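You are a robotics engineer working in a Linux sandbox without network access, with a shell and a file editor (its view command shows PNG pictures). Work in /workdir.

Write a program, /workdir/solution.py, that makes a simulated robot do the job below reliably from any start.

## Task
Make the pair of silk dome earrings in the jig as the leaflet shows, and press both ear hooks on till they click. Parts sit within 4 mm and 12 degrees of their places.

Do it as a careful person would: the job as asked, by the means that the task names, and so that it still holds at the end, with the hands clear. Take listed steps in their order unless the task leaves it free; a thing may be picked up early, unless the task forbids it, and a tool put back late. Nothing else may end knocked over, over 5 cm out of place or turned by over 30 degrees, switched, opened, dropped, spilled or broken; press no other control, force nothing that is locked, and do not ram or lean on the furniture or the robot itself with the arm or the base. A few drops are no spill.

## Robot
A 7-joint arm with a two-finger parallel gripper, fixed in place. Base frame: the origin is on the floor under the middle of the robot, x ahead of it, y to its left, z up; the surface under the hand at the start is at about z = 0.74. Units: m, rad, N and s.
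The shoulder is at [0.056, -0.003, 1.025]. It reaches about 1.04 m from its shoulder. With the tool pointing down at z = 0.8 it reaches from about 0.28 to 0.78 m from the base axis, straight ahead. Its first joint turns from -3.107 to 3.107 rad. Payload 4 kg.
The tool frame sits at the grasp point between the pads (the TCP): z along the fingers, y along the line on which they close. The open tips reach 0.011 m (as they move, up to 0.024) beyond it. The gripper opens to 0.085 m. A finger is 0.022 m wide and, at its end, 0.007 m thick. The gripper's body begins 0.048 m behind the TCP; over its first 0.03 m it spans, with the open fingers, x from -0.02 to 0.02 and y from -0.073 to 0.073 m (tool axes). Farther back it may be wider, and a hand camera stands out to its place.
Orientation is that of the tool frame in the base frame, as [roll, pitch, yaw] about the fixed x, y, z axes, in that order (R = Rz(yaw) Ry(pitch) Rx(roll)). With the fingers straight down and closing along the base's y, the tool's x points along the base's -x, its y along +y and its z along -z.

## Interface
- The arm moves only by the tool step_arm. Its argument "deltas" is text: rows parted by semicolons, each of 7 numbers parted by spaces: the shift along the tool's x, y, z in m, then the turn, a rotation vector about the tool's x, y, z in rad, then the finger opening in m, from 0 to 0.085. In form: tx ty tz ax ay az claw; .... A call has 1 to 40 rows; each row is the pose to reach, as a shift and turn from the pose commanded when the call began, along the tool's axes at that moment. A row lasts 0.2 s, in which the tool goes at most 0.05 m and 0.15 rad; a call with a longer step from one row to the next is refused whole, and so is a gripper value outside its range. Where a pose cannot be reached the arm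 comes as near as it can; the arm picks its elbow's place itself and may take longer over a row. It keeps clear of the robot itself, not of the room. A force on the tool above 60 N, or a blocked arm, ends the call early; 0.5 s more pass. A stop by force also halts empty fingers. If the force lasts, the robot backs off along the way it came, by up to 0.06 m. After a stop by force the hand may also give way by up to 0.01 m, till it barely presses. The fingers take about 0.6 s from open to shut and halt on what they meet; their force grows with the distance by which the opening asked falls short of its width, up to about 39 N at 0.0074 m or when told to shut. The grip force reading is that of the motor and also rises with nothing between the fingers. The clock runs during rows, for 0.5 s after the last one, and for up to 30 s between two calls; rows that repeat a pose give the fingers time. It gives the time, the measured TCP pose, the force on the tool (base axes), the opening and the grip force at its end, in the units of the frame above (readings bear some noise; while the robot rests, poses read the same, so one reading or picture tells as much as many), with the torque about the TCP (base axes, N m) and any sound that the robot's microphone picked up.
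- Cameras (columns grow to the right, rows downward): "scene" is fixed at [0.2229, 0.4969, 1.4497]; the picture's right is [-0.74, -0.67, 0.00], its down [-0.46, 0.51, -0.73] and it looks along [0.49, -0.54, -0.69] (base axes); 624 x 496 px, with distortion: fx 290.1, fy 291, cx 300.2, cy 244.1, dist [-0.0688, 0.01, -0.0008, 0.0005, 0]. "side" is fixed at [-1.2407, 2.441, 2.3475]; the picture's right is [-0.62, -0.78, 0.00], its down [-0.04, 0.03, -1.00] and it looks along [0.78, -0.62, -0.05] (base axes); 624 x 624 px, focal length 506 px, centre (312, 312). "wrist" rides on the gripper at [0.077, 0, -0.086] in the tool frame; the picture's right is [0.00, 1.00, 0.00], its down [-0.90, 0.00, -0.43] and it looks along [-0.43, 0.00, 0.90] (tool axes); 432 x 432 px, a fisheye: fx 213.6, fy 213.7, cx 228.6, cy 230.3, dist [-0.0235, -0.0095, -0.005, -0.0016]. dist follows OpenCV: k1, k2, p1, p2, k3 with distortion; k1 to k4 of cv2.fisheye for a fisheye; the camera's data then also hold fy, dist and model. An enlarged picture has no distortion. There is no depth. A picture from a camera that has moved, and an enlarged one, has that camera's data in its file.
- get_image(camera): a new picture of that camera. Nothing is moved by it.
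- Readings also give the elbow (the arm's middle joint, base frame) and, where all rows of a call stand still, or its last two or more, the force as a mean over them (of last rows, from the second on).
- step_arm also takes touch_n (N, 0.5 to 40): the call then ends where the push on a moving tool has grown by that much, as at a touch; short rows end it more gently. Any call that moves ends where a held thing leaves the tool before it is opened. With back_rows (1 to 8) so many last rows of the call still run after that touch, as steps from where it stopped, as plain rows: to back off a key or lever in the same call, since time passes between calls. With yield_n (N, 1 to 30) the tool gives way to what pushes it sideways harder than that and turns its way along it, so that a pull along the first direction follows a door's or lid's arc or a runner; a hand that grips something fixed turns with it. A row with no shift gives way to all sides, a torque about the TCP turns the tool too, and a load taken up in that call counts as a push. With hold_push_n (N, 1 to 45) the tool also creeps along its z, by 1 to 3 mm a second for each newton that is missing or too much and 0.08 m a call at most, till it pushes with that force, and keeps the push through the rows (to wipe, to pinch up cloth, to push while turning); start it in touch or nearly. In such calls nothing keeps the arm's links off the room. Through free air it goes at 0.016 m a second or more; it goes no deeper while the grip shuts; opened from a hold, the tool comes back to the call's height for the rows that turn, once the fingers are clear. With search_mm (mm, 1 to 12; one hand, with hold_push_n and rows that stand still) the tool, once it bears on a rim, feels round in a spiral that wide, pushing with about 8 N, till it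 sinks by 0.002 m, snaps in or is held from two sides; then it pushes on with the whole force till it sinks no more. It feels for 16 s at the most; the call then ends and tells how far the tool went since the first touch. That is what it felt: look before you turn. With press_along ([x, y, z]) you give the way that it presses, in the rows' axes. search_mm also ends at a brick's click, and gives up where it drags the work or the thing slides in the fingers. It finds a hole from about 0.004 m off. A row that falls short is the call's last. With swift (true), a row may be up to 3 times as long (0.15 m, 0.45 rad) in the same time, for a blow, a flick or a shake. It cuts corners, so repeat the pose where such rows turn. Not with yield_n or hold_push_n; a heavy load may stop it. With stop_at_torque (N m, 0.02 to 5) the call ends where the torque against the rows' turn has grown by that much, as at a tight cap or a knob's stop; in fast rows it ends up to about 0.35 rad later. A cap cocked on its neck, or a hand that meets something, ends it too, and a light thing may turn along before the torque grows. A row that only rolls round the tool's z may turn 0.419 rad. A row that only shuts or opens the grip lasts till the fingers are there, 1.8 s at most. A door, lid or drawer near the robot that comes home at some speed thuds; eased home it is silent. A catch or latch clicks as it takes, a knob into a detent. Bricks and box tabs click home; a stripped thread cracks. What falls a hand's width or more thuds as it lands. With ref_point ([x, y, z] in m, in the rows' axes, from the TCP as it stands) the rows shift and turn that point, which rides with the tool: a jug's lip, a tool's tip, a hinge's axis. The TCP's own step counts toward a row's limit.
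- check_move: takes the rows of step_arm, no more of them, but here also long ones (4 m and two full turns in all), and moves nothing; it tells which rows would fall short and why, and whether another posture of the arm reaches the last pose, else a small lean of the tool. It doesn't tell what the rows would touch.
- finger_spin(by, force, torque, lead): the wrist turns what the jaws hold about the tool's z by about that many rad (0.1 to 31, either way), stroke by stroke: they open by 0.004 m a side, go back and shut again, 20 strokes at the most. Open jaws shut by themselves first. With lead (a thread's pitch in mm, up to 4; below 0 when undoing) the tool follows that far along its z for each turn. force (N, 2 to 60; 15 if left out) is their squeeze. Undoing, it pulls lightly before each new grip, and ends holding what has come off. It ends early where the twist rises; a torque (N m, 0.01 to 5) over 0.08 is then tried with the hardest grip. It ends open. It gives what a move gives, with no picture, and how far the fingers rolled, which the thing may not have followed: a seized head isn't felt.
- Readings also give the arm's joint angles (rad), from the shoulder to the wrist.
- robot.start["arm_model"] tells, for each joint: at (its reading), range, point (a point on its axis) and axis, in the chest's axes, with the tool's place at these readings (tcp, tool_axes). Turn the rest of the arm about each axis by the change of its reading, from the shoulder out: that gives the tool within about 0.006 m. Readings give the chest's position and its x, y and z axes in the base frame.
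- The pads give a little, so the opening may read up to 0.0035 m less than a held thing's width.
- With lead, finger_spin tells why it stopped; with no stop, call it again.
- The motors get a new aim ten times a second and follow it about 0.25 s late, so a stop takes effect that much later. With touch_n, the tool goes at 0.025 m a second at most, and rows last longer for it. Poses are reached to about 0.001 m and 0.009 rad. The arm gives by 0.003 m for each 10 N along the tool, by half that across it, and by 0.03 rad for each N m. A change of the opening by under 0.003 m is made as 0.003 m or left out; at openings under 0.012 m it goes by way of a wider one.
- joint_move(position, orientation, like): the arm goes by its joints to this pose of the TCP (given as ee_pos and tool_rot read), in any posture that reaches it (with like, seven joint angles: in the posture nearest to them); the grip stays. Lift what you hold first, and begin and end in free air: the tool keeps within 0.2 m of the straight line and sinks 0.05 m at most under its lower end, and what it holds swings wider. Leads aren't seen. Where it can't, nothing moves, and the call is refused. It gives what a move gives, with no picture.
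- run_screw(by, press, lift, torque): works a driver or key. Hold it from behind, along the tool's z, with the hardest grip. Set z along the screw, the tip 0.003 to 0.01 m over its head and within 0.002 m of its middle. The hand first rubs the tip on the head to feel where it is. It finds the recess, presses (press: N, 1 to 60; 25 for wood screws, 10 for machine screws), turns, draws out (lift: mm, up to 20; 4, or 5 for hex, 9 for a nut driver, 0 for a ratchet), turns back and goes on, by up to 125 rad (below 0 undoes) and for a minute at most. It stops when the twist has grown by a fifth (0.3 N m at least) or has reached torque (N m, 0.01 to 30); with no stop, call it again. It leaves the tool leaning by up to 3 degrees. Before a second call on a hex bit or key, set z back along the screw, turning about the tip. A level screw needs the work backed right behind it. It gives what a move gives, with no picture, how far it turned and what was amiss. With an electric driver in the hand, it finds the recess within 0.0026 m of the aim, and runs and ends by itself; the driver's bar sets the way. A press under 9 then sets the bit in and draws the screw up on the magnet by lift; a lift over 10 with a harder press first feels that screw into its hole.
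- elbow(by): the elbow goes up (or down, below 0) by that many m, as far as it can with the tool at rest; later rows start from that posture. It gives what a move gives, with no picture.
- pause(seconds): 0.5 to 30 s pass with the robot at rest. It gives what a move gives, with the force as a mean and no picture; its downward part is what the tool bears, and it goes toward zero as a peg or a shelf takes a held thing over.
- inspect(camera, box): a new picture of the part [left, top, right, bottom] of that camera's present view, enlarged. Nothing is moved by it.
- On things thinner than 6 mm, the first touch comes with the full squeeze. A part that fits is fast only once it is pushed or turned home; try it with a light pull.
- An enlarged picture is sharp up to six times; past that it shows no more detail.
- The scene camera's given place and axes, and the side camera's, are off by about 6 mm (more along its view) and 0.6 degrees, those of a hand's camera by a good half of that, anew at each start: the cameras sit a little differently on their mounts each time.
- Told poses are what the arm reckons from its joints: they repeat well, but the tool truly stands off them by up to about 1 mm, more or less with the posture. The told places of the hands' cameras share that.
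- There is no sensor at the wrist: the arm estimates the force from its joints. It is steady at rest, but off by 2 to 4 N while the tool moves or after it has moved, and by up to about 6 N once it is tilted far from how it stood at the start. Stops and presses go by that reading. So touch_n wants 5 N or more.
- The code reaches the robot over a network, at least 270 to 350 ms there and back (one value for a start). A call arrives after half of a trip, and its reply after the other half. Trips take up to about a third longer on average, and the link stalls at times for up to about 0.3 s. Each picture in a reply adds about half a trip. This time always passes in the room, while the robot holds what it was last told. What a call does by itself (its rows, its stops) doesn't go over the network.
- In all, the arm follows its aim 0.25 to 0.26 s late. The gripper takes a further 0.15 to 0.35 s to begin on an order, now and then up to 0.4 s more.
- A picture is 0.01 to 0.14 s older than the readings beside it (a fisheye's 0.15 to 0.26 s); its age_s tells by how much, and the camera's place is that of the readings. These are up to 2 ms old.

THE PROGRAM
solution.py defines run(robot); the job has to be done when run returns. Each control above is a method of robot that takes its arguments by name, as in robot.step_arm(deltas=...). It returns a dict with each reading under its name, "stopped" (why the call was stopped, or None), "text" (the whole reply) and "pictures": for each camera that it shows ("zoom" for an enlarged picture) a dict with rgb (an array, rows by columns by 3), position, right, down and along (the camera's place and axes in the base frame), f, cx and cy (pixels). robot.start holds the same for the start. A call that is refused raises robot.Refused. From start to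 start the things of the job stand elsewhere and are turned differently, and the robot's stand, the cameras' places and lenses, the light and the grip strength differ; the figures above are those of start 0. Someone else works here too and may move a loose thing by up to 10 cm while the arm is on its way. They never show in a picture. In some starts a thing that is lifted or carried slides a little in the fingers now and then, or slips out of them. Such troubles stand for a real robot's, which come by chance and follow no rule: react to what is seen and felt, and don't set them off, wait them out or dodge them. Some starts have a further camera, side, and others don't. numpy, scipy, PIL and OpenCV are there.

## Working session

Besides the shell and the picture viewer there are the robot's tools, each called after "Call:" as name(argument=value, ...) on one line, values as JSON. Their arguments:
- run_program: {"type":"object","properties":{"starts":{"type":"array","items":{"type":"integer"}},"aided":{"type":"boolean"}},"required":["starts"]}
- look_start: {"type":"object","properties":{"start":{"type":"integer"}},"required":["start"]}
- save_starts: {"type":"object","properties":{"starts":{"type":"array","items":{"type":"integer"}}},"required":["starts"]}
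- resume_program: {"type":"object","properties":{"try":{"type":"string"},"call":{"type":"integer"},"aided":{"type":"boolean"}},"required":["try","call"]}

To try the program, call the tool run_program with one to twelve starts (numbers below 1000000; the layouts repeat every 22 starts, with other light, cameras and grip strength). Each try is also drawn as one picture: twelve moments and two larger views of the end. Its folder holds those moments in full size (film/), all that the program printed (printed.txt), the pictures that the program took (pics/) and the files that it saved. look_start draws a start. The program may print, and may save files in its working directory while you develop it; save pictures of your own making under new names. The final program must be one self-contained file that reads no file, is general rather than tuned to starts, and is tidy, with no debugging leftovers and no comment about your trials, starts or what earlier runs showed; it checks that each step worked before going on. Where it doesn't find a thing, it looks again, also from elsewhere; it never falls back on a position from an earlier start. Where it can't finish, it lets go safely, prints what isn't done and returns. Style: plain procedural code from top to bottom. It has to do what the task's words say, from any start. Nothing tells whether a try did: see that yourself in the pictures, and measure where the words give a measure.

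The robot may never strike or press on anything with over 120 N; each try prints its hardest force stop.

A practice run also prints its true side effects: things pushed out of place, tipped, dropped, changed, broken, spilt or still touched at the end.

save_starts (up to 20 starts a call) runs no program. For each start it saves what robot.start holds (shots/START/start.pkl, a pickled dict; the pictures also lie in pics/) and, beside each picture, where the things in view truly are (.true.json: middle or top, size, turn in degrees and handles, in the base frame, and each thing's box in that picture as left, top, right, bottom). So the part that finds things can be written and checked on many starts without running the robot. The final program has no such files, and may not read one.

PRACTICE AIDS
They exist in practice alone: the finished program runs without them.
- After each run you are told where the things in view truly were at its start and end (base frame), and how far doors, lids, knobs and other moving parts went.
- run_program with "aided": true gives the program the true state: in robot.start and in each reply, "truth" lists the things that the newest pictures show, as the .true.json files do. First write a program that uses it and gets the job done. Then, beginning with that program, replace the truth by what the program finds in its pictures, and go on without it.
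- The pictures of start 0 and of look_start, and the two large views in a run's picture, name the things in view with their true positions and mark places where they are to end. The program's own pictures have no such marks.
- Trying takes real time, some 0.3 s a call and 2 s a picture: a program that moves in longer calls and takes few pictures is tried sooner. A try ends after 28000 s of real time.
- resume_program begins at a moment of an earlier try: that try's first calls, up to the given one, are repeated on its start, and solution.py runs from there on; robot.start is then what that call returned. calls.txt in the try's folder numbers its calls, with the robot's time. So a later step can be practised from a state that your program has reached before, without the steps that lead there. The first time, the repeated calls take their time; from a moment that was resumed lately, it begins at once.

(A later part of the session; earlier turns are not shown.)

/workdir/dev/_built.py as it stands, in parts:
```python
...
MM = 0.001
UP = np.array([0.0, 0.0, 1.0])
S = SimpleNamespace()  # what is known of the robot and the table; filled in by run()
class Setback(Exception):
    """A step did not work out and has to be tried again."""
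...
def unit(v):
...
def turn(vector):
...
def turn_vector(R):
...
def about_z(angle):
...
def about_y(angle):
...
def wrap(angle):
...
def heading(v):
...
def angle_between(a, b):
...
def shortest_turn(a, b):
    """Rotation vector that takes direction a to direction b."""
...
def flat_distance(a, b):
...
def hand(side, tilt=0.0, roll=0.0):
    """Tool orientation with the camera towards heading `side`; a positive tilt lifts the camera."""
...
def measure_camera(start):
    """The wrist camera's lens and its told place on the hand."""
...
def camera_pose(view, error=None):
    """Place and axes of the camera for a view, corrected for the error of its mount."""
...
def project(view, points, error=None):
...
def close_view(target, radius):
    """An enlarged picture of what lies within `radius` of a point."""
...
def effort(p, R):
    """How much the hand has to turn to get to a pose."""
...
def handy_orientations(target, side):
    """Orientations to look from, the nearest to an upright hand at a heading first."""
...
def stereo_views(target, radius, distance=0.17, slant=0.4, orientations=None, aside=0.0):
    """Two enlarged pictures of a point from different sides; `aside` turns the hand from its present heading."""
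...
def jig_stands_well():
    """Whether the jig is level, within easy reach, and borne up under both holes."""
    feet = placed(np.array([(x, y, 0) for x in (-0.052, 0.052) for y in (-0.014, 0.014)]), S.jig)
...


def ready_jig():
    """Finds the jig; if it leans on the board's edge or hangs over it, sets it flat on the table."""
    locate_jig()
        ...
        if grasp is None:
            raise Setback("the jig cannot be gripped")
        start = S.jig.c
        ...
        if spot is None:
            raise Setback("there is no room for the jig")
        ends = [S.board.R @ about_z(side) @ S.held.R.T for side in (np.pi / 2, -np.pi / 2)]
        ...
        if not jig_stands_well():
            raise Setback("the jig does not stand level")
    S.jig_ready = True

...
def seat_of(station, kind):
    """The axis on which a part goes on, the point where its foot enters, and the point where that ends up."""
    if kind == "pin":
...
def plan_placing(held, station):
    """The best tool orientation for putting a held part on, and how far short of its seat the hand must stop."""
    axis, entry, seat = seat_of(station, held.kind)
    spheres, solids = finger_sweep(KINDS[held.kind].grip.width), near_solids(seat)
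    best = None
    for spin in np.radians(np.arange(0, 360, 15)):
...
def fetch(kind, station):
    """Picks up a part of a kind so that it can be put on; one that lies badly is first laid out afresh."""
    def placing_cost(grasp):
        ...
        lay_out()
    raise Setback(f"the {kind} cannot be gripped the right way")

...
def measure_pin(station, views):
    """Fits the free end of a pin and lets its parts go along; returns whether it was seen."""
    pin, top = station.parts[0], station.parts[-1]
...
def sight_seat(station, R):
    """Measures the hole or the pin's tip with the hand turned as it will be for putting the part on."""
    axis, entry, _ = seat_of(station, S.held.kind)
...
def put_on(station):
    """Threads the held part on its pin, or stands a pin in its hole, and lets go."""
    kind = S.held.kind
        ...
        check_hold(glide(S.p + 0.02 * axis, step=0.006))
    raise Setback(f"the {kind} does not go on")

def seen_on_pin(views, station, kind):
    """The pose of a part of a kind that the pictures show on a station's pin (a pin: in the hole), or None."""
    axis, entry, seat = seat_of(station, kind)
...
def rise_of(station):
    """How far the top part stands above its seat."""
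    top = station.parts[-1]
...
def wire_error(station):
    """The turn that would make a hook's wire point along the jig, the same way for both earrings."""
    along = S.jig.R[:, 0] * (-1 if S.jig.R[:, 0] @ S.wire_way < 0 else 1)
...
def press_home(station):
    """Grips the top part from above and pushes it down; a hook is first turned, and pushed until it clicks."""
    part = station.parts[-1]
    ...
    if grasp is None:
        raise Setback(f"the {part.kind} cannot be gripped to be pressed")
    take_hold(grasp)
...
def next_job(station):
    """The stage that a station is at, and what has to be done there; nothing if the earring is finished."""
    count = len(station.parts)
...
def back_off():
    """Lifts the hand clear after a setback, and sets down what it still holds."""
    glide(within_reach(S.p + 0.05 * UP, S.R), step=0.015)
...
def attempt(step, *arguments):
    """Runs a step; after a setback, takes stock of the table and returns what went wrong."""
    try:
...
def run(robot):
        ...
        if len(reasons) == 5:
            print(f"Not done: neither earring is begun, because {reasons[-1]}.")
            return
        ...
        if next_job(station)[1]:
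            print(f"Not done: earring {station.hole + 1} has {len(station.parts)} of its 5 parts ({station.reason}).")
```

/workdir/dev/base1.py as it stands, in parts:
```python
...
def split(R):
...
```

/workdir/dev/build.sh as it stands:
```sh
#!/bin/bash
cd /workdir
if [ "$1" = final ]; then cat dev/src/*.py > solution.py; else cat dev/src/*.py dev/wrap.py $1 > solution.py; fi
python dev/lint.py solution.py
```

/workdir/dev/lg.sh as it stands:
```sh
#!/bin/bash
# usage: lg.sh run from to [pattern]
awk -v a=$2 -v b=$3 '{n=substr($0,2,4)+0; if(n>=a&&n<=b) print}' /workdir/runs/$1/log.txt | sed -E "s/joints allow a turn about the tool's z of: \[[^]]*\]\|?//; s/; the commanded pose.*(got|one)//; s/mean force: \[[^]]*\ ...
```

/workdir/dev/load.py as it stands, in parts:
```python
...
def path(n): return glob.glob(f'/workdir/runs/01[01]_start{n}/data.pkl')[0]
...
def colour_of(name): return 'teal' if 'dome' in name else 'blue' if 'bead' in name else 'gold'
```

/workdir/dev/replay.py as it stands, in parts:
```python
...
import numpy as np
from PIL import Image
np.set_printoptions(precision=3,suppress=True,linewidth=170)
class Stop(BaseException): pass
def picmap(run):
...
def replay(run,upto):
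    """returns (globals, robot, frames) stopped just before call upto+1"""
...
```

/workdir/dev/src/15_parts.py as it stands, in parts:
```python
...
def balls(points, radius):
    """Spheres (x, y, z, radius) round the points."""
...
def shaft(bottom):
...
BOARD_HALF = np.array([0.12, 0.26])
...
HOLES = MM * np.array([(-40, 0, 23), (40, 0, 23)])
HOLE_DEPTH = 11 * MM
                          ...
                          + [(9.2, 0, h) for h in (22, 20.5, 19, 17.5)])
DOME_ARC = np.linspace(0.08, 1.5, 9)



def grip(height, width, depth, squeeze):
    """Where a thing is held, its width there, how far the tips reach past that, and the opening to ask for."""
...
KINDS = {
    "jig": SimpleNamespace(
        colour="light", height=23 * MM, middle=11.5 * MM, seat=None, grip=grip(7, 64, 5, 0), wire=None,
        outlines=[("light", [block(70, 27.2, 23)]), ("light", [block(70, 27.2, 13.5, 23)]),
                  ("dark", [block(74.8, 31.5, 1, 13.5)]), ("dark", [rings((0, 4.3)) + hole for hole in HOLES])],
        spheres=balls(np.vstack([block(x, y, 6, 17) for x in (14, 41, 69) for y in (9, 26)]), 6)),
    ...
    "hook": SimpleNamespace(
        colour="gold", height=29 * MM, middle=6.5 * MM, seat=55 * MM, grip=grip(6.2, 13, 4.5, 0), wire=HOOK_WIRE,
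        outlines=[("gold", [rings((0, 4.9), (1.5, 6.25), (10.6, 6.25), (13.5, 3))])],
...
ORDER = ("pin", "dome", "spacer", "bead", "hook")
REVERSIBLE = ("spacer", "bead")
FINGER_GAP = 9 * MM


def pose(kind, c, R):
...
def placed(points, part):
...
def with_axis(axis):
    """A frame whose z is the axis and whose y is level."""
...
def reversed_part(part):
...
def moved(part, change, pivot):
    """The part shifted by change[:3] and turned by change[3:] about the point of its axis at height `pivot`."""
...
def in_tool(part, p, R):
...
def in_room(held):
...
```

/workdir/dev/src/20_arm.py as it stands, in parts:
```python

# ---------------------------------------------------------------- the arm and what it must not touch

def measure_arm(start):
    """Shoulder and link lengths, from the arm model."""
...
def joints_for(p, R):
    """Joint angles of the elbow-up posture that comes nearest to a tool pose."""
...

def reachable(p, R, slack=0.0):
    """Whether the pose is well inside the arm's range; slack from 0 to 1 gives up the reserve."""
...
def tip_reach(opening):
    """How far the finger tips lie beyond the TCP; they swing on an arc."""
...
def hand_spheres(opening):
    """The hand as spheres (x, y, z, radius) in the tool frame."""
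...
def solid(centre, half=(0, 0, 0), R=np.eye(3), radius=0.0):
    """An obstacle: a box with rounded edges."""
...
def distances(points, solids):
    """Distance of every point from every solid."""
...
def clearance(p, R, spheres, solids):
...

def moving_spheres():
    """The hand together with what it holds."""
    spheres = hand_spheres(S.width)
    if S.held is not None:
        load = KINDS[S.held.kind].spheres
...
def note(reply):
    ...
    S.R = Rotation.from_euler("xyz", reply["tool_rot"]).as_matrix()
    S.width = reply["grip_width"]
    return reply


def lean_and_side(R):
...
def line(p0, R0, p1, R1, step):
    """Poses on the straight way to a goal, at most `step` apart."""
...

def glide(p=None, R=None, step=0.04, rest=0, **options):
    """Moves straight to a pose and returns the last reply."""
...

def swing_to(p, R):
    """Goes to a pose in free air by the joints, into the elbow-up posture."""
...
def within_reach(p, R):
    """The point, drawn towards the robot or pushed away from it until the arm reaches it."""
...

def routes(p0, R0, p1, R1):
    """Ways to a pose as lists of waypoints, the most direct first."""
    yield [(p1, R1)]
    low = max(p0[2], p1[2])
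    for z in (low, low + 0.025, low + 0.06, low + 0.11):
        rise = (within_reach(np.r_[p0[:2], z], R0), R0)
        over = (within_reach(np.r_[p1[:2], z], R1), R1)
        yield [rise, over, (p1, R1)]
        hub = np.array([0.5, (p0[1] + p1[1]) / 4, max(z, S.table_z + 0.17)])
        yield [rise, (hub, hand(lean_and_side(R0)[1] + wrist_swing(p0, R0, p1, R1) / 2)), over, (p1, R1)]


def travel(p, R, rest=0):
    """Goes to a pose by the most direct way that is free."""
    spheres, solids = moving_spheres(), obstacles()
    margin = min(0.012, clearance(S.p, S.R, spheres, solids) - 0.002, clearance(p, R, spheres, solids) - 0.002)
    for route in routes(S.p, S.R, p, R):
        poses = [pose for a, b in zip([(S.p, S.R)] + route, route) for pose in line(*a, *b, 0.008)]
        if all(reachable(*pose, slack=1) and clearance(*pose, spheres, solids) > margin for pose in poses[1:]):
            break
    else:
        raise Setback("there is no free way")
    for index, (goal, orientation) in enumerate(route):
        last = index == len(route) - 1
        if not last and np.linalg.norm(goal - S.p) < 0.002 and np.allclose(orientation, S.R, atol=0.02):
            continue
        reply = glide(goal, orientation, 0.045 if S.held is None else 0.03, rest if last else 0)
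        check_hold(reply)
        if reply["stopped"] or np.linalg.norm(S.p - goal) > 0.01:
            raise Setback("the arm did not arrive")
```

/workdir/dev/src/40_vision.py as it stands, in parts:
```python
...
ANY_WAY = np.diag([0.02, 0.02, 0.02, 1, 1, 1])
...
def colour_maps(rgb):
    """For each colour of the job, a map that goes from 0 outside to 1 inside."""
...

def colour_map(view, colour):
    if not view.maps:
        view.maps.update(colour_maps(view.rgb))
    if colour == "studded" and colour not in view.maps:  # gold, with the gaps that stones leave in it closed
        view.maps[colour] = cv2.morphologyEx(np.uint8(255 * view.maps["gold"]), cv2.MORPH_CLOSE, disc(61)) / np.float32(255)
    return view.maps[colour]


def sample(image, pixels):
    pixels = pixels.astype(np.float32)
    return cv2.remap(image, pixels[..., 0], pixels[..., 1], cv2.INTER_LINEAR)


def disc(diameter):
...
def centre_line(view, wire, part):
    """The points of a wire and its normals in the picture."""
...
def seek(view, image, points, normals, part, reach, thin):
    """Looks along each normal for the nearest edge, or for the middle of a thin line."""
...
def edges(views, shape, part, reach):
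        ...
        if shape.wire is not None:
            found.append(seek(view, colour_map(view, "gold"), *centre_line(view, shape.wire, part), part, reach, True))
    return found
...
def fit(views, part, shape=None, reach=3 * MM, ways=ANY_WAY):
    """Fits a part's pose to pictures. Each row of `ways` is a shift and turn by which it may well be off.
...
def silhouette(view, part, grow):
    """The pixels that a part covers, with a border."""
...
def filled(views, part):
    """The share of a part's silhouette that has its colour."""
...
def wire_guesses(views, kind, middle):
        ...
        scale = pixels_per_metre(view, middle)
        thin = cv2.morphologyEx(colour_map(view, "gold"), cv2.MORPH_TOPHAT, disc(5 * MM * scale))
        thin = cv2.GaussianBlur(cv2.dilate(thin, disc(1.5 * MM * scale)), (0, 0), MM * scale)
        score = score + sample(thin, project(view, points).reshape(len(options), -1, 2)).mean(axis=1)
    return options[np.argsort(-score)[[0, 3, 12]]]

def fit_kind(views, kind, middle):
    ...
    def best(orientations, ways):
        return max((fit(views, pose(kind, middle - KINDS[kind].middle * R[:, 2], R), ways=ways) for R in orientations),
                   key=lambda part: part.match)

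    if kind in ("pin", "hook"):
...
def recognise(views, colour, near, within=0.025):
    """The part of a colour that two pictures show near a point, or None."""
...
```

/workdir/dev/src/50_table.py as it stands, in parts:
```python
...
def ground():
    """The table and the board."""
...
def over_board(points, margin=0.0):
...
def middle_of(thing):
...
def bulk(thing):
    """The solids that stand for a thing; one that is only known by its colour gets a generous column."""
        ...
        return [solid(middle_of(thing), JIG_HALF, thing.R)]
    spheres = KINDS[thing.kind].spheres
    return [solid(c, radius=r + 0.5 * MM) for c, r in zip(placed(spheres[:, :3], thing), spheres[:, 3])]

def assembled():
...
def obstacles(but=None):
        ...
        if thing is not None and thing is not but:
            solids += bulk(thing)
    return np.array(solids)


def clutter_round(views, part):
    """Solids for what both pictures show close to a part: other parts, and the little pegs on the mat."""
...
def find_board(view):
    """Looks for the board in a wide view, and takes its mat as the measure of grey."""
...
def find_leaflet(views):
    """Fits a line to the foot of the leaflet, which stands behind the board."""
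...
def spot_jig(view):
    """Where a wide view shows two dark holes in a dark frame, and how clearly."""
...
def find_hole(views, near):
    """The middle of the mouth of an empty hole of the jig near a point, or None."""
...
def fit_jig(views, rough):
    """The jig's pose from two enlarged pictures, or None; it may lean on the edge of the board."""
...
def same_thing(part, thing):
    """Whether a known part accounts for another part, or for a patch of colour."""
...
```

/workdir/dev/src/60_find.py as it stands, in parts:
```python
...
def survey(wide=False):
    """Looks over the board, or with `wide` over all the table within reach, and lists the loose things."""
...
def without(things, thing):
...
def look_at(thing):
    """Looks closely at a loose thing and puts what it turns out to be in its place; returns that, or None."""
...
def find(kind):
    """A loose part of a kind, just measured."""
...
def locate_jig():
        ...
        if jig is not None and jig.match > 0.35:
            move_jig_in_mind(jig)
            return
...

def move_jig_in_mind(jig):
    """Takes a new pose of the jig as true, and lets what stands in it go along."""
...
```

View /tmp/a.png

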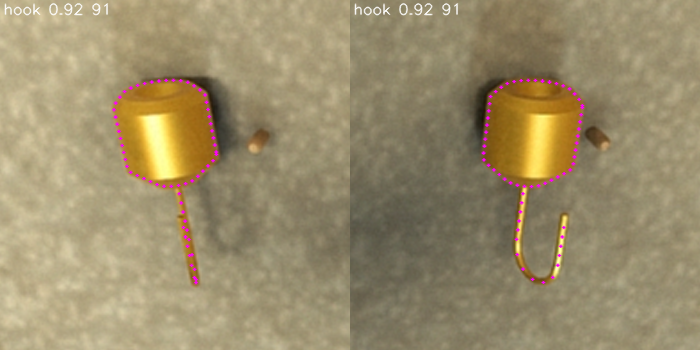

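```bash
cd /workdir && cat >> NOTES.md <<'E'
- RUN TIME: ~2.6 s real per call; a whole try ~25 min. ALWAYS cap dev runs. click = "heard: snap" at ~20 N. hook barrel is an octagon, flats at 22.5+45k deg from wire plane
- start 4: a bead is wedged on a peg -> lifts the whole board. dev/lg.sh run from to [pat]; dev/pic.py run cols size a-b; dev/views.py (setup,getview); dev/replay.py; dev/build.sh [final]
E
python - <<'E'
import re
def sub(f,a,b,cnt=1):
    s=open(f).read(); assert a in s,(f,a[:60]); open(f,'w').write(s.replace(a,b) if cnt==0 else s.replace(a,b,cnt))
def cut(f,start,end,new):
    s=open(f).read(); i=s.index(start); j=s.index(end,i) if end else len(s); open(f,'w').write(s[:i]+new+s[j:])
f='dev/src/20_arm.py'
sub(f,'def reachable(p, R, slack=0.0):','''def pose_for(q):
    """The tool pose at these joint angles."""
    upper, fore = about_z(q[0]) @ about_y(q[1]), about_z(q[0]) @ about_y(q[1] + q[3])
    R = fore @ about_z(-q[4]) @ about_y(q[5]) @ about_z(np.pi - q[6])
    return S.shoulder + S.upper_arm * upper[:, 2] + S.forearm * fore[:, 2] + S.hand_length * R[:, 2], R


def reachable(p, R, slack=0.0):''')
sub(f,'''def moving_spheres():''','''def placed_spheres(part):
    spheres = KINDS[part.kind].spheres
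    return np.c_[placed(spheres[:, :3], part), spheres[:, 3]]


def moving_spheres():''')
cut(f,'    spheres = hand_spheres(S.width)\n    if S.held','# ------','''    return np.vstack([hand_spheres(S.width)] + ([placed_spheres(S.held)] if S.held else []))


''')
sub(f,'''    S.width = reply["grip_width"]
''','''    S.width = reply["grip_width"]
    S.clicks += any(row.startswith("heard") and ("snap" in row or "click" in row) for row in reply["text"].split("\\n"))
''')
cut(f,'def glide(','def swing_to','''def curve(p0, R0, p1, R1, step):
    """Poses on the way to a goal on which all joints turn evenly."""
    def poses(count):
        return [pose_for(q) for q in np.linspace(joints_for(p0, R0), joints_for(p1, R1), count + 1)]

    rough = poses(20)
    longest = max(max(np.linalg.norm(b[0] - a[0]) / step, np.linalg.norm(turn_vector(a[1].T @ b[1])) / 0.135)
                  for a, b in zip(rough, rough[1:]))
    return poses(int(20 * longest) + 1)[1:-1] + [(p1, R1)]


def follow(poses, **options):
    """Moves through the poses, one to a row, and returns the last reply."""
    p0, R0 = S.p, S.R
    for first in range(0, len(poses), 40):
        batch = poses[first:first + 40]
        rows = [np.r_[R0.T @ (p - p0), turn_vector(R0.T @ R), S.opening] for p, R in batch]
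        text = "; ".join(" ".join(f"{v:.5f}" for v in row) for row in rows)
        reply = note(S.robot.step_arm(deltas=text, **options))
        p0, R0 = batch[-1]
        if reply["stopped"] or np.linalg.norm(S.p - p0) > 0.015:
            break
    return reply


def glide(p=None, R=None, step=0.04, rest=0, **options):
    """Moves straight to a pose and rests there for some rows."""
    poses = line(S.p, S.R, S.p if p is None else p, S.R if R is None else R, step)
    return follow(poses + poses[-1:] * rest, **options)


def set_fingers(opening):
    S.opening = float(np.clip(opening, 0, 0.085))
    for _ in range(3):
        if not glide(rest=2)["stopped"]:
            break


''')
cut(f,'def routes(',None,'''def routes(p0, R0, p1, R1):
    """Ways to a pose as lists of legs (shape, position, orientation), the most direct first."""
    yield [(line, p1, R1)]
    for z in max(p0[2], p1[2]) + np.array([0, 0.02, 0.045, 0.08, 0.13]):
        rise, over = within_reach(np.r_[p0[:2], z], R0), within_reach(np.r_[p1[:2], z], R1)
        for shape in (line, curve):
            yield [(line, rise, R0), (shape, over, R1), (line, p1, R1)]


def trace(route, step):
    """The poses along a route, with a short rest at each corner."""
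    poses = [(S.p, S.R)]
    for shape, p, R in route:
        if np.linalg.norm(p - poses[-1][0]) > 1e-6 or not np.allclose(R, poses[-1][1]):
            poses += poses[-1:] * 2 * (len(poses) > 1) + shape(*poses[-1], p, R, step)
    return poses[1:] or poses


def free_route(p, R):
    """The most direct route on which the arm stays in its range and the hand keeps its distance, or None."""
    spheres, solids = moving_spheres(), obstacles()
    ends = [(end, clearance(*end, spheres, solids) - 0.002) for end in ((S.p, S.R), (p, R))]
    cramped = not reachable(S.p, S.R, 1)

    def free(q, Q):
        away = [np.linalg.norm(q - end[0]) + 0.05 * np.linalg.norm(Q - end[1]) for end, _ in ends]
        margin = min(0.012, *(room + 0.3 * max(d - 0.05, 0) for (_, room), d in zip(ends, away)))
        return (reachable(q, Q, 1) or cramped and away[0] < 0.12) and clearance(q, Q, spheres, solids) > margin

    return next((route for route in routes(S.p, S.R, p, R) if all(free(*at) for at in trace(route, 0.008))), None)


def travel(p, R, rest=0):
    """Goes to a pose by a free route."""
    for _ in range(3):
        route = free_route(p, R)
        if route is None:
            raise Setback("there is no free way")
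        poses = trace(route, 0.03 if S.held else 0.045)
        reply = follow(poses + poses[-1:] * rest)
        if not check_hold(reply):
            break
    if np.linalg.norm(S.p - p) > 0.008 or np.linalg.norm(S.R - R) > 0.1:
        raise Setback("the arm did not arrive")
''')

f='dev/src/40_vision.py'
cut(f,'def colour_map(view','def sample(','''def colour_map(view, colour):
    maps = view.maps
    if not maps:
        maps.update(colour_maps(view.rgb))
    if colour == "studded" and colour not in maps:  # gold, with the gaps that stones leave in it closed
        maps[colour] = cv2.morphologyEx(np.uint8(255 * maps["gold"]), cv2.MORPH_CLOSE, disc(61)) / np.float32(255)
    if colour == "wire" and colour not in maps:  # gold, or a thin streak of light
        streaks = cv2.morphologyEx(np.log(cv2.GaussianBlur(view.rgb, (0, 0), 0.8) + 40), cv2.MORPH_TOPHAT, disc(11))
        maps[colour] = np.maximum(maps["gold"], np.clip((streaks[..., 1:].max(axis=2) - 0.15) / 0.2, 0, 1))
    return maps[colour]


''')
sub(f,'''            found.append(seek(view, colour_map(view, "gold"), *centre_line(view, shape.wire, part), part, reach, True))''',
'''            image = colour_map(view, "wire" if part.kind == "hook" else "gold")
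            found.append(seek(view, image, *centre_line(view, shape.wire, part), part, reach, True))''')
sub(f,'cv2.morphologyEx(colour_map(view, "gold"), cv2.MORPH_TOPHAT','cv2.morphologyEx(colour_map(view, "wire"), cv2.MORPH_TOPHAT')
sub(f,'''    return options[np.argsort(-score)[[0, 3, 12]]]''','''    lying = np.abs(options[:, 2, 2]) < 0.15
    return options[np.r_[np.argsort(-score)[[0, 3, 12]], np.argmax(score * lying)]]''')
sub(f,'''        return max((fit(views, pose(kind, middle - KINDS[kind].middle * R[:, 2], R), ways=ways) for R in orientations),
                   key=lambda part: part.match)
''','''        tries = [fit(views, pose(kind, middle - KINDS[kind].middle * R[:, 2], R), ways=ways) for R in orientations]
        return max(tries, key=lambda part: part.match - 0.08 * (kind == "hook" and 0.2 < part.R[2, 2] < 0.95))
''')

f='dev/src/50_table.py'
sub(f,'''    spheres = KINDS[thing.kind].spheres
    return [solid(c, radius=r + 0.5 * MM) for c, r in zip(placed(spheres[:, :3], thing), spheres[:, 3])]''',
'''    return [solid(sphere[:3], radius=sphere[3] + 0.5 * MM) for sphere in placed_spheres(thing)]''')
sub(f,'''            solids += bulk(thing)
''','''            solids += bulk(thing)
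    for station in S.stations:
        if station.doubt:  # it is not known what stands there
            solids.append(solid(placed(HOLES[station.hole] + 0.035 * UP, S.jig), [0, 0, 0.035], radius=0.016))
''')
f='dev/src/15_parts.py'
sub(f,'grip=grip(6.2, 13, 4.5, 0)','grip=grip(7.2, 13, 5, 0)')
sub(f,'FINGER_GAP = 9 * MM\n','''HOOK_FLAT = np.pi / 8  # the hook's barrel has eight flats, the first at this angle from its wire
FINGER_GAP = 9 * MM
RELEASE_GAP = 15 * MM
''')
sub(f,'DOME_ARC = np.linspace(0.08, 1.5, 9)\n\n\n\n','DOME_ARC = np.linspace(0.08, 1.5, 9)\n\n\n')
E
cat > dev/src/70_handle.py <<'E'

# ---------------------------------------------------------------- choosing a grasp

def near_solids(point, but=None):
    """The ground, followed by the other obstacles that the hand could touch while it works at a point."""
    solids = obstacles(but)
    height = solids[:, 2] + np.linalg.norm(solids[:, 3:6], axis=1) + solids[:, 15] - point[2]
    near = distances(point[None], solids)[:, 0] < np.where(height > 0.02, 0.35, 0.11)
    near[:len(ground())] = True
    return solids[near]


def open_width(kind):
    return KINDS[kind].grip.width + FINGER_GAP * (2 if kind == "jig" else 1)


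def finger_sweep(shut, wide):
    return np.vstack([hand_spheres(shut), hand_spheres(wide)])


def grasp_orientations(part, slants):
    """(cost, part, slant, tool orientation) for closing across a part's axis, with the hand at a slant to it."""
    options = []
    for own in [part] + [reversed_part(part)] * (part.kind in REVERSIBLE):
        base, spins = with_axis(own.R[:, 2]), np.radians(np.arange(0, 360, 15))
        if part.kind == "jig":
            base, spins = own.R, (0, np.pi)
        elif part.kind == "hook" and own.R[2, 2] > 0.9:
            base, spins = own.R, HOOK_FLAT * np.array([1, -1, 7, -7])
        for spin in spins:
            for slant in np.radians(slants):
                R = base @ hand(spin, slant)
                lean, roll = angle_between(R[:, 2], -UP), abs(R[2, 1])
                wire_in_the_way = part.kind == "hook" and abs(slant) < 0.6 and abs(R[:, 1] @ own.R[:, 0]) > 0.5
                if lean < 0.82 and not wire_in_the_way:
                    options.append((lean + 2 * roll + 0.8 * (slant < 0) + 0.12 * effort(part.c, R), own, slant, R))
    return sorted(options, key=lambda option: option[0])


def reach_in(part, slant, R, offset, least_depth, spheres, solids):
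    """The deepest free grasp with the part `offset` from the middle of the pads, or None."""
    hold, tip = KINDS[part.kind].grip, tip_reach(KINDS[part.kind].grip.width)
    depth = hold.depth * (np.cos(slant) if part.kind == "hook" and abs(slant) < 1.15 else 1)
    for _ in range(4):
        p = placed(hold.height * UP, part) - R @ [offset, 0, tip - depth]
        room = clearance(p, R, spheres, solids)
        if room > MM:
            break
        depth -= (1.1 * MM - room) / -R[2, 2]
        if depth < least_depth:
            return None
    else:
        return None
    held = in_tool(part, p, R)
    load = placed_spheres(held)
    back = max(0.022, 0.008 + np.max(tip - load[:, 2] + load[:, 3]))
    way = [p - d * R[:, 2] for d in np.arange(0.003, back, 0.004)] + [p + 0.015 * UP, p + 0.03 * UP]
    if not all(reachable(q, R, 0.5) for q in (p, way[-3], way[-1])):
        return None
    if min(clearance(q, R, spheres, solids) for q in way) < 0.8 * MM:
        return None
    others = solids[len(ground()):]
    beside = clearance(p, R, spheres, others) if len(others) else 1
    cost = (250 * max(min(hold.depth, 0.0045) - depth, 0) + 40 * abs(offset) + 400 * max(abs(offset) - 0.0075, 0)
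            + 120 * max(0.005 - beside, 0) + 0.5 * (not reachable(p, R)))
    return SimpleNamespace(part=part, p=p, R=R, held=held, back=back, cost=cost)


def plan_grasp(part, slants, further_cost=lambda grasp: 0, least_depth=1.8 * MM):
    """The best grasp of a part, or None. `further_cost` rates a grasp for what follows; None rules it out."""
    spheres = finger_sweep(KINDS[part.kind].grip.width, open_width(part.kind))
    solids, best = near_solids(middle_of(part), part), None
    for cost, own, slant, R in grasp_orientations(part, slants):
        if best is not None and cost > best.cost:
            break
        if not reachable(middle_of(part) - 0.02 * R[:, 2], R, 1):
            continue
        grasps = [reach_in(own, slant, R, offset * MM, least_depth, spheres, solids)
                  for offset in (0, 4, -4, 6, -6, 7.5, -7.5, 9, -9)]
        grasp = min(filter(None, grasps), key=lambda grasp: grasp.cost, default=None)
        if grasp is not None and (best is None or cost + grasp.cost < best.cost):
            more = further_cost(grasp)
            if more is not None and (best is None or cost + grasp.cost + more < best.cost):
                grasp.cost += cost + more
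                best = grasp
    return best


# ---------------------------------------------------------------- taking, holding and setting down

def held_view():
    """An enlarged picture of the held part, placed in the tool frame."""
    height = KINDS[S.held.kind].height
    view = close_view(placed(height / 2 * UP, in_room(S.held)), 0.016 + height / 2)
    view.p, view.R = np.zeros(3), np.eye(3)
    return view


def held_shape():
    """The shape of the held part; a soft one is squeezed to the width of the grip."""
    shape, across = SimpleNamespace(**vars(KINDS[S.held.kind])), S.held.R[1]
    squash = min(S.width / shape.grip.width, 1) - 1 if S.held.kind in ("dome", "bead") else 0

    def squeezed(points):
        return points + squash * np.outer(points @ across, across)

    shape.outlines = [(colour, [squeezed(piece) for piece in pieces]) for colour, pieces in shape.outlines]
    shape.wire = None if shape.wire is None else squeezed(shape.wire)
    return shape


def lose_hold():
    kind, S.held = S.held.kind, None
    raise Setback(f"the {kind} slipped out")


def measure_grip():
    """Measures where along the pads a part has been gripped, and how a hook has rolled; returns the picture."""
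    view, shape, held = held_view(), held_shape(), S.held
    ways, rolls = [[0.004, 0, 0, 0, 0, 0], [0, 0.002, 0, 0, 0, 0], [0, 0, 0, 0, 0.01, 0]], [0]
    if held.kind == "hook":
        ways, rolls = ways + [np.r_[0, 0, 0, 0.5 * held.R[:, 2]]], [0, 0.4, -0.4]
    tries = [fit([view], pose(held.kind, held.c, held.R @ about_z(roll)), shape, 2 * MM, ways) for roll in rolls]
    S.held = max(tries, key=lambda part: part.match)
    if S.held.match < 0.25 or filled([view], S.held) < 0.35:
        kind, S.held = held.kind, None
        set_fingers(open_width(kind))
        raise Setback(f"the {kind} is not seen in the fingers")
    return view


def look_in_hand(view=None):
    """Checks that the held part is still there and notes if it has slid; returns how far."""
    view, shape, before = view or held_view(), held_shape(), S.held
    # One picture cannot tell depth, so the part is taken to have slid the way its weight pulls it.
    visible = unit(np.cross([0, 1, 0], middle_of(before) - camera_pose(view)[0]))
    down = S.R[2] * [1, 0, 1]
    along = unit(visible + 8 * down * (down @ visible))
    ways = np.array([np.r_[0.01 * along, 0, 0, 0], [0, 0.002, 0, 0, 0, 0],
                     [0, 0, 0, 0, 0.02 if before.kind in REVERSIBLE else 0.3, 0]])
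    held = fit([view], before, shape, 1.5 * MM, 0.1 * ways)
    slid = max((fit([view], before, shape, reach, ways) for reach in (2.5 * MM, 7 * MM)), key=lambda part: part.match)
    if slid.match > held.match + 0.06:
        held = slid
    if filled([view], held) < 0.35 and (before.kind == "dome" or S.width < S.held_width - 0.002):
        lose_hold()
    if held.match < 0.25:
        raise Setback(f"the {before.kind} sits badly in the fingers")
    S.held = held
    return np.linalg.norm(held.c - before.c)


def check_hold(reply):
    """Raises a setback if what was held is gone. Returns whether the move was cut short by a mere slide."""
    alarm = "left the" in str(reply["stopped"])
    if S.held is None or not alarm and S.width > S.held_width - 0.003:
        return False
    set_fingers(S.opening)
    if S.width < KINDS[S.held.kind].grip.width - 0.0045 and S.held.kind != "dome":
        lose_hold()
    if S.held.kind != "jig":
        look_in_hand()
    S.held_width = S.width
    return alarm


def reach_down(p, R, kind):
    """Lowers the open fingers round a part, gently and in two stages, so that the second corrects the first."""
    for goal in (p - 0.007 * R[:, 2], p):
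        if glide(goal, R, step=3 * MM, rest=1, touch_n=7)["stopped"]:
            short = (p - S.p) @ R[:, 2]
            tips = [S.p + S.R @ [0, side * (S.width / 2 + 0.0035), tip_reach(S.width) + 0.005] for side in (1, -1)]
            glide(S.p - MM * R[:, 2], rest=1)
            if short > 1.5 * MM:
                S.bumps += [solid(tip, [0.004, 0.002, 0.004], S.R) for tip in tips]
                raise Setback(f"the fingers met something beside the {kind}")


def take_hold(grasp):
    """Closes the fingers on a part, after a last look at it from just above."""
    part, R, shape = grasp.part, grasp.R, KINDS[grasp.part.kind]
    set_fingers(open_width(part.kind))
    travel(grasp.p - grasp.back * R[:, 2], R, rest=3)
    view = close_view(middle_of(part), 0.09 if part.kind == "jig" else 0.03)
    seen = fit([view], part, ways=np.c_[0.005 * R.T[:2], np.zeros((2, 3))])
    if seen.match < 0.3 or np.linalg.norm(seen.c - part.c) > 0.004:
        raise Setback(f"the {part.kind} is no longer where it was")
    p = grasp.p + seen.c - part.c
    glide(p - (grasp.back - 0.003) * R[:, 2], R)
    reach_down(p, R, part.kind)
    set_fingers(shape.grip.squeeze)
    if S.width > shape.grip.width + 0.001:
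        set_fingers(shape.grip.squeeze)
    if not -(0.008 if part.kind == "dome" else 0.003) < S.width - shape.grip.width < 0.003:
        set_fingers(open_width(part.kind))
        raise Setback(f"the fingers did not close on the {part.kind}")
    # Closing puts the part midway between the pads and its axis parallel to them.
    held = in_tool(seen, S.p, S.R)
    square = shortest_turn(held.R[:, 2], held.R[:, 2] * [1, 0, 1])
    S.held = moved(held, np.r_[0, -placed(shape.grip.height * UP, held)[1], 0, square], shape.grip.height)
    S.held_width = S.width
    S.loose = [thing for thing in S.loose if not same_thing(part, thing)]
    S.clutter, S.bumps = [], []


def ground_likeness(before, after):
    """How alike the ground beyond the finger tips looks in two pictures of the held part, up to 1."""
    rows = int(project(before, [0.013, 0, tip_reach(S.width)])[0, 1])
    if rows < 40:
        return 0.0
    pixels = np.stack(np.meshgrid(np.arange(20, before.rgb.shape[1] - 20), np.arange(10, rows)), axis=-1)
    sight = (pixels - np.array([before.lens["cx"], before.lens["cy"]])) / before.lens["f"]
    free = sample(np.float32(silhouette(before, S.held, 3 * MM)), pixels) < 0.5
    grains = []
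    for view in (before, after):
        light = colour_map(view, "light")
        grain = np.clip(cv2.GaussianBlur(light, (0, 0), 2) - cv2.GaussianBlur(light, (0, 0), 6), -0.06, 0.06)
        grains.append(free * sample(grain, sight * view.lens["f"] + [view.lens["cx"], view.lens["cy"]]))
    return cv2.matchTemplate(np.float32(grains[1]), np.float32(grains[0][8:-8, 8:-8]), cv2.TM_CCOEFF_NORMED).max()


def pick_up(grasp):
    """Grips a thing and lifts it; a part that is jammed on one of the board's pegs is twisted free."""
    take_hold(grasp)
    if grasp.part.kind == "jig":
        S.jig = None
    else:
        resting = measure_grip()
        check_hold(glide(S.p + 0.006 * UP, step=3 * MM, rest=3))
        lifted = held_view()
        look_in_hand(lifted)
        if over_board(middle_of(grasp.part)) and ground_likeness(resting, lifted) > 0.5:
            work_free(resting)
    check_hold(glide(S.p + 0.025 * UP, step=0.01))


def work_free(resting):
    raise Setback("stuck")


def let_go(rise):
    """Opens the fingers a little and lifts them clear."""
    width, S.held = KINDS[S.held.kind].grip.width, None
    set_fingers(width + RELEASE_GAP)
    glide(S.p + rise * UP, step=0.015)


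def free_spots(half):
    """Places on the table in front of the board with room round them, the most central first."""
    solids = obstacles()[1:]
    spots = [np.r_[(S.board.c + S.board.R @ [-BOARD_HALF[0] - gap, left, 0])[:2], S.table_z]
             for gap in (0.07, 0.1) for left in np.arange(-0.36, 0.37, 0.02)]
    room = balls(np.array([(0, y, 0.01) for y in np.linspace(-half, half, 7)]), 0)
    spots = [spot for spot in spots if spot[0] > 0.37 and clearance(spot, S.board.R, room, solids) > 0.062]
    return sorted(spots, key=lambda spot: abs(spot[1]) - 2 * spot[0])


def touching_down(spot, R):
    """The tool position at which the held thing, with its middle over a spot, comes to rest on the ground."""
    p = spot + 0.1 * UP - R @ middle_of(S.held)
    return p - clearance(p, R, moving_spheres(), ground()[:1]) * UP


def set_down(spot, R):
    """Sets the held thing down on a spot, by touch; returns where it then is."""
    p = touching_down(spot, R)
    travel(p + 0.015 * UP, R)
    check_hold(glide(p - 0.004 * UP, R, step=2 * MM, touch_n=14 if S.held.kind == "jig" else 6))
    thing = in_room(S.held)
    let_go(0.04)
    return thing


def lay_out(handy=lambda part: True):
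    """Sets the held thing down on a free spot of the table, if possible turned so that it lies handily."""
    held, options = S.held, []
    for spot in free_spots(0.055 if held.kind == "jig" else 0.02)[:12:4]:
        for angle in np.radians(np.arange(0, 360, 30)):
            R = about_z(angle) @ S.R
            p = touching_down(spot, R)
            if reachable(p, R, 0.5) and clearance(p + 0.002 * UP, R, moving_spheres(), obstacles()) > 0:
                part = pose(held.kind, p + R @ held.c, R @ held.R)
                sideways = abs(unit(spot[:2]) @ part.R[:2, 2])
                options.append((sideways + 0.1 * effort(p, R) + flat_distance(spot, S.p), spot, R, part))
    if not options:
        raise Setback("there is no free spot")
    options.sort(key=lambda option: option[0])
    _, spot, R, _ = next((option for option in options[:10] if handy(option[3])), options[0])
    thing = set_down(spot, R)
    if thing.kind == "jig":
        S.jig = thing
    else:
        S.loose.append(thing)


def nudge(part):
    """Draws a part that cannot be gripped a little way towards free room, with the shut finger tips on top of it."""
    middle, spheres, solids = middle_of(part), hand_spheres(0), near_solids(middle_of(part), part)
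    own = placed_spheres(part)
    own = own[np.linalg.norm(own[:, :3] - middle, axis=1) < 0.012]
    top = np.r_[middle[:2], np.max(own[:, 2] + own[:, 3])]
    probe = np.array([[0, 0, 0.002 + middle[2] - top[2], 0]])
    ways = [about_z(angle)[:, 0] for angle in np.radians(np.arange(0, 360, 20))]
    for way in sorted(ways, key=lambda way: -sum(clearance(top + d * way, np.eye(3), probe, solids[1:])
                                                 if not over_board(middle) else
                                                 clearance(top + d * way, np.eye(3), probe, solids[2:])
                                                 for d in (0.005, 0.012, 0.02))):
        for R in (hand(heading(way) + side, tilt) for tilt in (0, 0.3) for side in (0, np.pi)):
            p = top + 0.004 * way - tip_reach(0) * R[:, 2]
            ends = (p, p + 0.02 * way)
            if all(reachable(q, R, 0.5) and clearance(q, R, spheres, solids) > 0 for q in ends):
                set_fingers(0)
                travel(p + 0.015 * UP, R)
                glide(p - 0.002 * UP, R, step=2 * MM, touch_n=5)
                glide(S.p + 0.02 * way, R, step=2 * MM, rest=2)
                glide(S.p + 0.03 * UP, step=0.004)
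                return
    raise Setback(f"the {part.kind} cannot be reached")
E
cat > dev/src/80_build.py <<'E'

# ---------------------------------------------------------------- the jig

def jig_stands_well():
    """Whether the jig is level, within easy reach, and borne up under both holes."""
    feet = placed(np.array([(x, y, 0) for x in (-0.052, 0.052) for y in (-0.014, 0.014)]), S.jig)
    borne = over_board(feet).all() or not over_board(feet, -0.018).any()
    return borne and S.jig.R[2, 2] > np.cos(0.04) and 0.36 < np.linalg.norm(S.jig.c[:2]) < 0.67


def ready_jig():
    """Finds the jig; if it leans on the board's edge or hangs over it, sets it flat on the table."""
    locate_jig()
    if jig_stands_well():
        return
    for thing in list(S.loose):
        if thing.kind in (None, "pin") and flat_distance(thing.c, S.jig.c) < 0.1 and any(thing is t for t in S.loose):
            look_at(thing)
    S.clutter = []
    grasp = plan_grasp(S.jig, (0, 15, -15, 25, -25))
    if grasp is None:
        raise Setback("the jig cannot be gripped")
    left = np.clip(S.jig.c[1], -0.1, 0.1)
    pick_up(grasp)
    spot = min(free_spots(0.055), key=lambda spot: abs(spot[1] - left) - 2 * spot[0], default=None)
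    if spot is None:
        raise Setback("there is no room for the jig")
    ends = [S.board.R @ about_z(side) @ S.held.R.T for side in (np.pi / 2, -np.pi / 2)]
    S.jig = set_down(spot, min(ends, key=lambda R: effort(spot, R)))
    locate_jig()
    if not jig_stands_well():
        raise Setback("the jig does not stand level")


# ---------------------------------------------------------------- building an earring

def seat_of(station, kind):
    """The axis on which a part goes on, the point where its foot enters, and the point where that ends up."""
    if kind == "pin":
        mouth = placed(HOLES[station.hole], S.jig)
        return S.jig.R[:, 2], mouth, mouth - HOLE_DEPTH * S.jig.R[:, 2]
    pin = station.parts[0]
    return pin.R[:, 2], placed(KINDS["pin"].height * UP, pin), placed(KINDS[kind].seat * UP, pin)


def plan_placing(held, station, reserve):
    """The best tool orientation for putting a held part on, and how far short of its seat the hand must stop.

    With `reserve`, the plan leaves room for the part to sit a little differently in the fingers.
    """
    axis, entry, seat = seat_of(station, held.kind)
    width = KINDS[held.kind].grip.width
    spheres, solids, best = finger_sweep(width, width + RELEASE_GAP), near_solids(seat), None
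    slack, margin = (0, MM) if reserve else (0.8, -0.5 * MM)
    for spin in np.radians(np.arange(0, 360, 15)):
        R = with_axis(axis) @ about_z(spin) @ held.R.T
        p = seat - R @ held.c
        if not (reachable(p, R, slack) and reachable(p + 0.09 * axis, R, slack)):
            continue
        q = joints_for(p, R)
        cost = 0.1 * effort(p, R) + 0.15 * abs(q[6]) + 0.3 * abs(q[4]) + 0.5 * (not reachable(p, R))
        for short in np.arange(0, np.linalg.norm(entry - seat) - 0.0045, MM):
            if best is not None and cost + 30 * short > best.cost:
                break
            if all(clearance(p + (short + up) * axis, R, spheres, solids) > margin for up in (0, 0.006, 0.015, 0.03)):
                best = SimpleNamespace(R=R, short=short, cost=cost + 30 * short)
                break
    return best


def grasp_for(part, station):
    """A grasp from which a part can be put on, or None."""
    def placing_cost(grasp):
        plan = plan_placing(grasp.held, station, reserve=True)
        return None if plan is None else plan.cost

    return plan_grasp(part, (0, 15, 30, 45, 50, 57, 65, -15, -30), placing_cost)


def fetch(kind, station):
    """Picks up a part of a kind so that it can be put on; one that lies badly is first laid out afresh."""
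    for _ in range(4):
        part = find(kind)
        grasp = grasp_for(part, station)
        if grasp is not None:
            pick_up(grasp)
            return
        slants = range(-165, 181, 15)
        grasp = plan_grasp(part, slants) or plan_grasp(part, slants, least_depth=-1.5 * MM)
        if grasp is None:
            nudge(part)
        else:
            pick_up(grasp)
            lay_out(lambda laid: grasp_for(laid, station))
    raise Setback(f"the {kind} cannot be gripped the right way")


def measure_pin(station, views):
    """Fits the free end of a pin and lets its parts go along; returns whether it was seen."""
    pin, top = station.parts[0], KINDS[station.parts[-1].kind]
    shape = SimpleNamespace(**vars(KINDS["pin"]))
    shape.middle = shape.height
    if len(station.parts) > 1:
        shape.outlines = [("gold", [shaft(max(top.seat + top.height, 0.034) / MM)])]
    ways = np.diag([0.01, 0.01, 0.004, 0.05, 0.05, 0])[:5]
    seen = max((fit(views, pin, shape, reach, ways) for reach in (2.5 * MM, 8 * MM)), key=lambda part: part.match)
    if seen.match < 0.35:
        return False
    carry_along(station.parts, pin, seen)
    return True


def sight_seat(station, R):
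    """Measures the hole or the pin's tip with the hand turned as it will be for putting the part on."""
    axis, entry, _ = seat_of(station, S.held.kind)
    upright = handy_orientations(entry, lean_and_side(S.R)[1])
    views = stereo_views(entry - 0.012 * axis * bool(station.parts), 0.026, 0.15, 0.55, [R] + upright)
    if station.parts:
        return measure_pin(station, views)
    mouth = find_hole(views, entry)
    if mouth is not None:
        update_jig(fit(views, pose("jig", S.jig.c + mouth - entry, S.jig.R), reach=MM, ways=0.1 * ANY_WAY[:3]))
    return mouth is not None


def line_up(point, axis, R):
    """Brings the held part's foot just over a point, with its axis along the given one."""
    for _ in range(3):
        R = turn(shortest_turn(R @ S.held.R[:, 2], axis)) @ R
        travel(point + 0.013 * axis - R @ S.held.c, R, rest=2)
        if look_in_hand() < MM:
            break
    for height in (0.008, 0.005, 0.003):
        check_hold(glide(S.p + point + height * axis - in_room(S.held).c, step=3 * MM, rest=1))
        if height < 0.008 and np.linalg.norm(np.cross(in_room(S.held).c - point, axis)) < 0.5 * MM:
            break


def put_on(station):
    """Threads the held part on its pin, or stands a pin in its hole, and lets go."""
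    kind = S.held.kind
    for offset in MM * np.array([(0, 0), (0, 0), (2, 0), (-2, 0), (0, 1.5), (0, -1.5)]):
        plan = plan_placing(S.held, station, reserve=False)
        if plan is None:
            raise Setback(f"the {kind} is not held so that it can be put on")
        if not sight_seat(station, plan.R):
            raise Setback(f"the place for the {kind} is not to be seen")
        axis, entry, seat = seat_of(station, kind)
        aside = offset[0] * unit(np.cross(axis, plan.R[:, 1])) + offset[1] * plan.R[:, 1]
        line_up(entry + aside, axis, plan.R)
        goal = seat + aside + (plan.short or -0.5 * MM) * axis
        reply = glide(S.p + goal - in_room(S.held).c, step=2 * MM, rest=1, touch_n=12 if kind == "pin" else 7)
        check_hold(reply)
        if (entry - in_room(S.held).c) @ axis > 0.004:
            let_go(placed(HOLES[station.hole], S.jig)[2] + 0.095 - (S.p + tip_reach(S.width) * S.R[:, 2])[2])
            return
        check_hold(glide(S.p + 0.02 * axis, step=0.006))
    raise Setback(f"the {kind} does not go on")


def add_part(station):
    fetch(ORDER[len(station.parts)], station)
    clicks, station.highest = S.clicks, len(station.parts)
    try:
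        put_on(station)
    finally:
        station.doubt, station.clicked = True, S.clicks > clicks


def seen_on_pin(views, station, kind):
    """The pose of a part of a kind that the pictures show on a station's pin (a pin: in the hole), or None."""
    axis, entry, seat = seat_of(station, kind)
    shape = SimpleNamespace(**vars(KINDS[kind]))
    shape.outlines = [(shape.colour, shape.outlines[0][1])]
    ways = np.diag([0.005, 0.005, 0.01, 0.1, 0.1, kind == "hook"])
    spins = np.radians(np.arange(0, 360, 30 if kind == "hook" else 360))
    rises = [0.0015] if kind == "hook" else np.arange(0, np.linalg.norm(entry - seat), 0.005)
    part = max((fit(views, pose(kind, seat + rise * axis, with_axis(axis) @ about_z(spin)), shape, ways=ways)
                for rise in rises for spin in spins), key=lambda part: part.match * filled(views, part))
    centred = np.linalg.norm(np.cross(part.c - seat, axis)) < 0.004 and part.R[:, 2] @ axis > np.cos(0.25)
    return part if centred and part.match > 0.35 and filled(views, part) > 0.6 else None


def top_part(views, station):
    """The highest part that the pictures show at a station, or None."""
    for kind in ORDER[:min(station.highest, len(station.parts)) + 1][::-1]:
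        part = seen_on_pin(views, station, kind)
        if part is not None:
            return part
    return None


def review(station):
    """Looks at a station, from a second side if something is amiss, and brings the list of its parts up to date."""
    for again in (False, True):
        target = placed(HOLES[station.hole], S.jig) + (0.045 if station.highest > 2 else 0.022) * UP
        part = top_part(stereo_views(target, 0.038, 0.16, 0.55, aside=1.5 * again), station)
        level = -1 if part is None else ORDER.index(part.kind)
        if again or level == station.highest:
            break
        if level + 1 < len(station.parts) or part is None:
            locate_jig()
    station.parts = station.parts[:level] + [part] if part else []
    station.doubt = False
    if level < station.highest:
        station.highest = max(level, 0)
        raise Setback(f"the {ORDER[level + 1]} is not in its place")


def rise_of(station):
    """How far the top part stands above its seat."""
    top = station.parts[-1]
    axis, _, seat = seat_of(station, top.kind)
    return (top.c - seat) @ axis


def wire_error(station):
    """The turn that would make a hook's wire point along the jig, the same way for both earrings."""
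    return wrap(heading(S.jig.R[:, 0] * S.wire_way) - heading(station.parts[-1].R[:, 0]))


def push_down(axis, force):
    """Pushes the held part along an axis in short strokes, each put straight again, till it clicks or resists."""
    start, clicks, pushed = S.p, S.clicks, 0.0
    resting = np.array(glide(rest=2)["force"])
    while pushed < 0.04:
        aside = start - S.p - ((start - S.p) @ axis) * axis
        reply = glide(S.p + aside - 0.003 * axis, step=MM, rest=2)
        pushed += 0.003
        if S.clicks > clicks or reply["stopped"] or (reply["force"] - resting) @ axis > force:
            break
    give = pushed - (start - S.p) @ axis
    glide(S.p + (give - MM) * axis, step=2 * MM, rest=1)
    return S.clicks > clicks


def press_home(station):
    """Grips the top part from above and pushes it down; a hook is first turned, and pushed until it clicks."""
    part = station.parts[-1]
    axis, hook = part.R[:, 2], part.kind == "hook"
    spin = turn(axis * wire_error(station)) if hook else np.eye(3)
    grasp = plan_grasp(part, [0], lambda grasp: 0 if reachable(grasp.p, spin @ grasp.R, 0.5) else None)
    grasp = grasp or plan_grasp(part, [0])
    if grasp is None:
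        raise Setback(f"the {part.kind} cannot be gripped to be pressed")
    while not reachable(grasp.p, spin @ grasp.R, 0.5):
        spin = turn(0.8 * turn_vector(spin))
    try:
        take_hold(grasp)
        centre = middle_of(in_room(S.held))
        glide(centre + spin @ (S.p - centre), spin @ S.R, rest=1)
        if not station.clicked:
            station.clicked = push_down(axis, 32 if hook else 5) and hook
    finally:
        station.doubt = True
        if S.held is not None:
            let_go(0.05)


def next_job(station):
    """The stage that a station is at, and what has to be done there; nothing if the earring is finished."""
    count = len(station.parts)
    if station.doubt:
        return 0, review
    if count < len(ORDER):
        return (count - 0.5, press_home) if count and rise_of(station) > 2.5 * MM else (count, add_part)
    if not station.clicked or abs(wire_error(station)) > np.radians(5):
        return count, press_home
    return np.inf, None


# ---------------------------------------------------------------- the whole job

def back_off():
    """Lifts the hand clear after a setback, and sets down what it still holds."""
    check_hold(glide(within_reach(S.p + 0.05 * UP, S.R), step=0.015))
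    if S.held is not None:
        lay_out()
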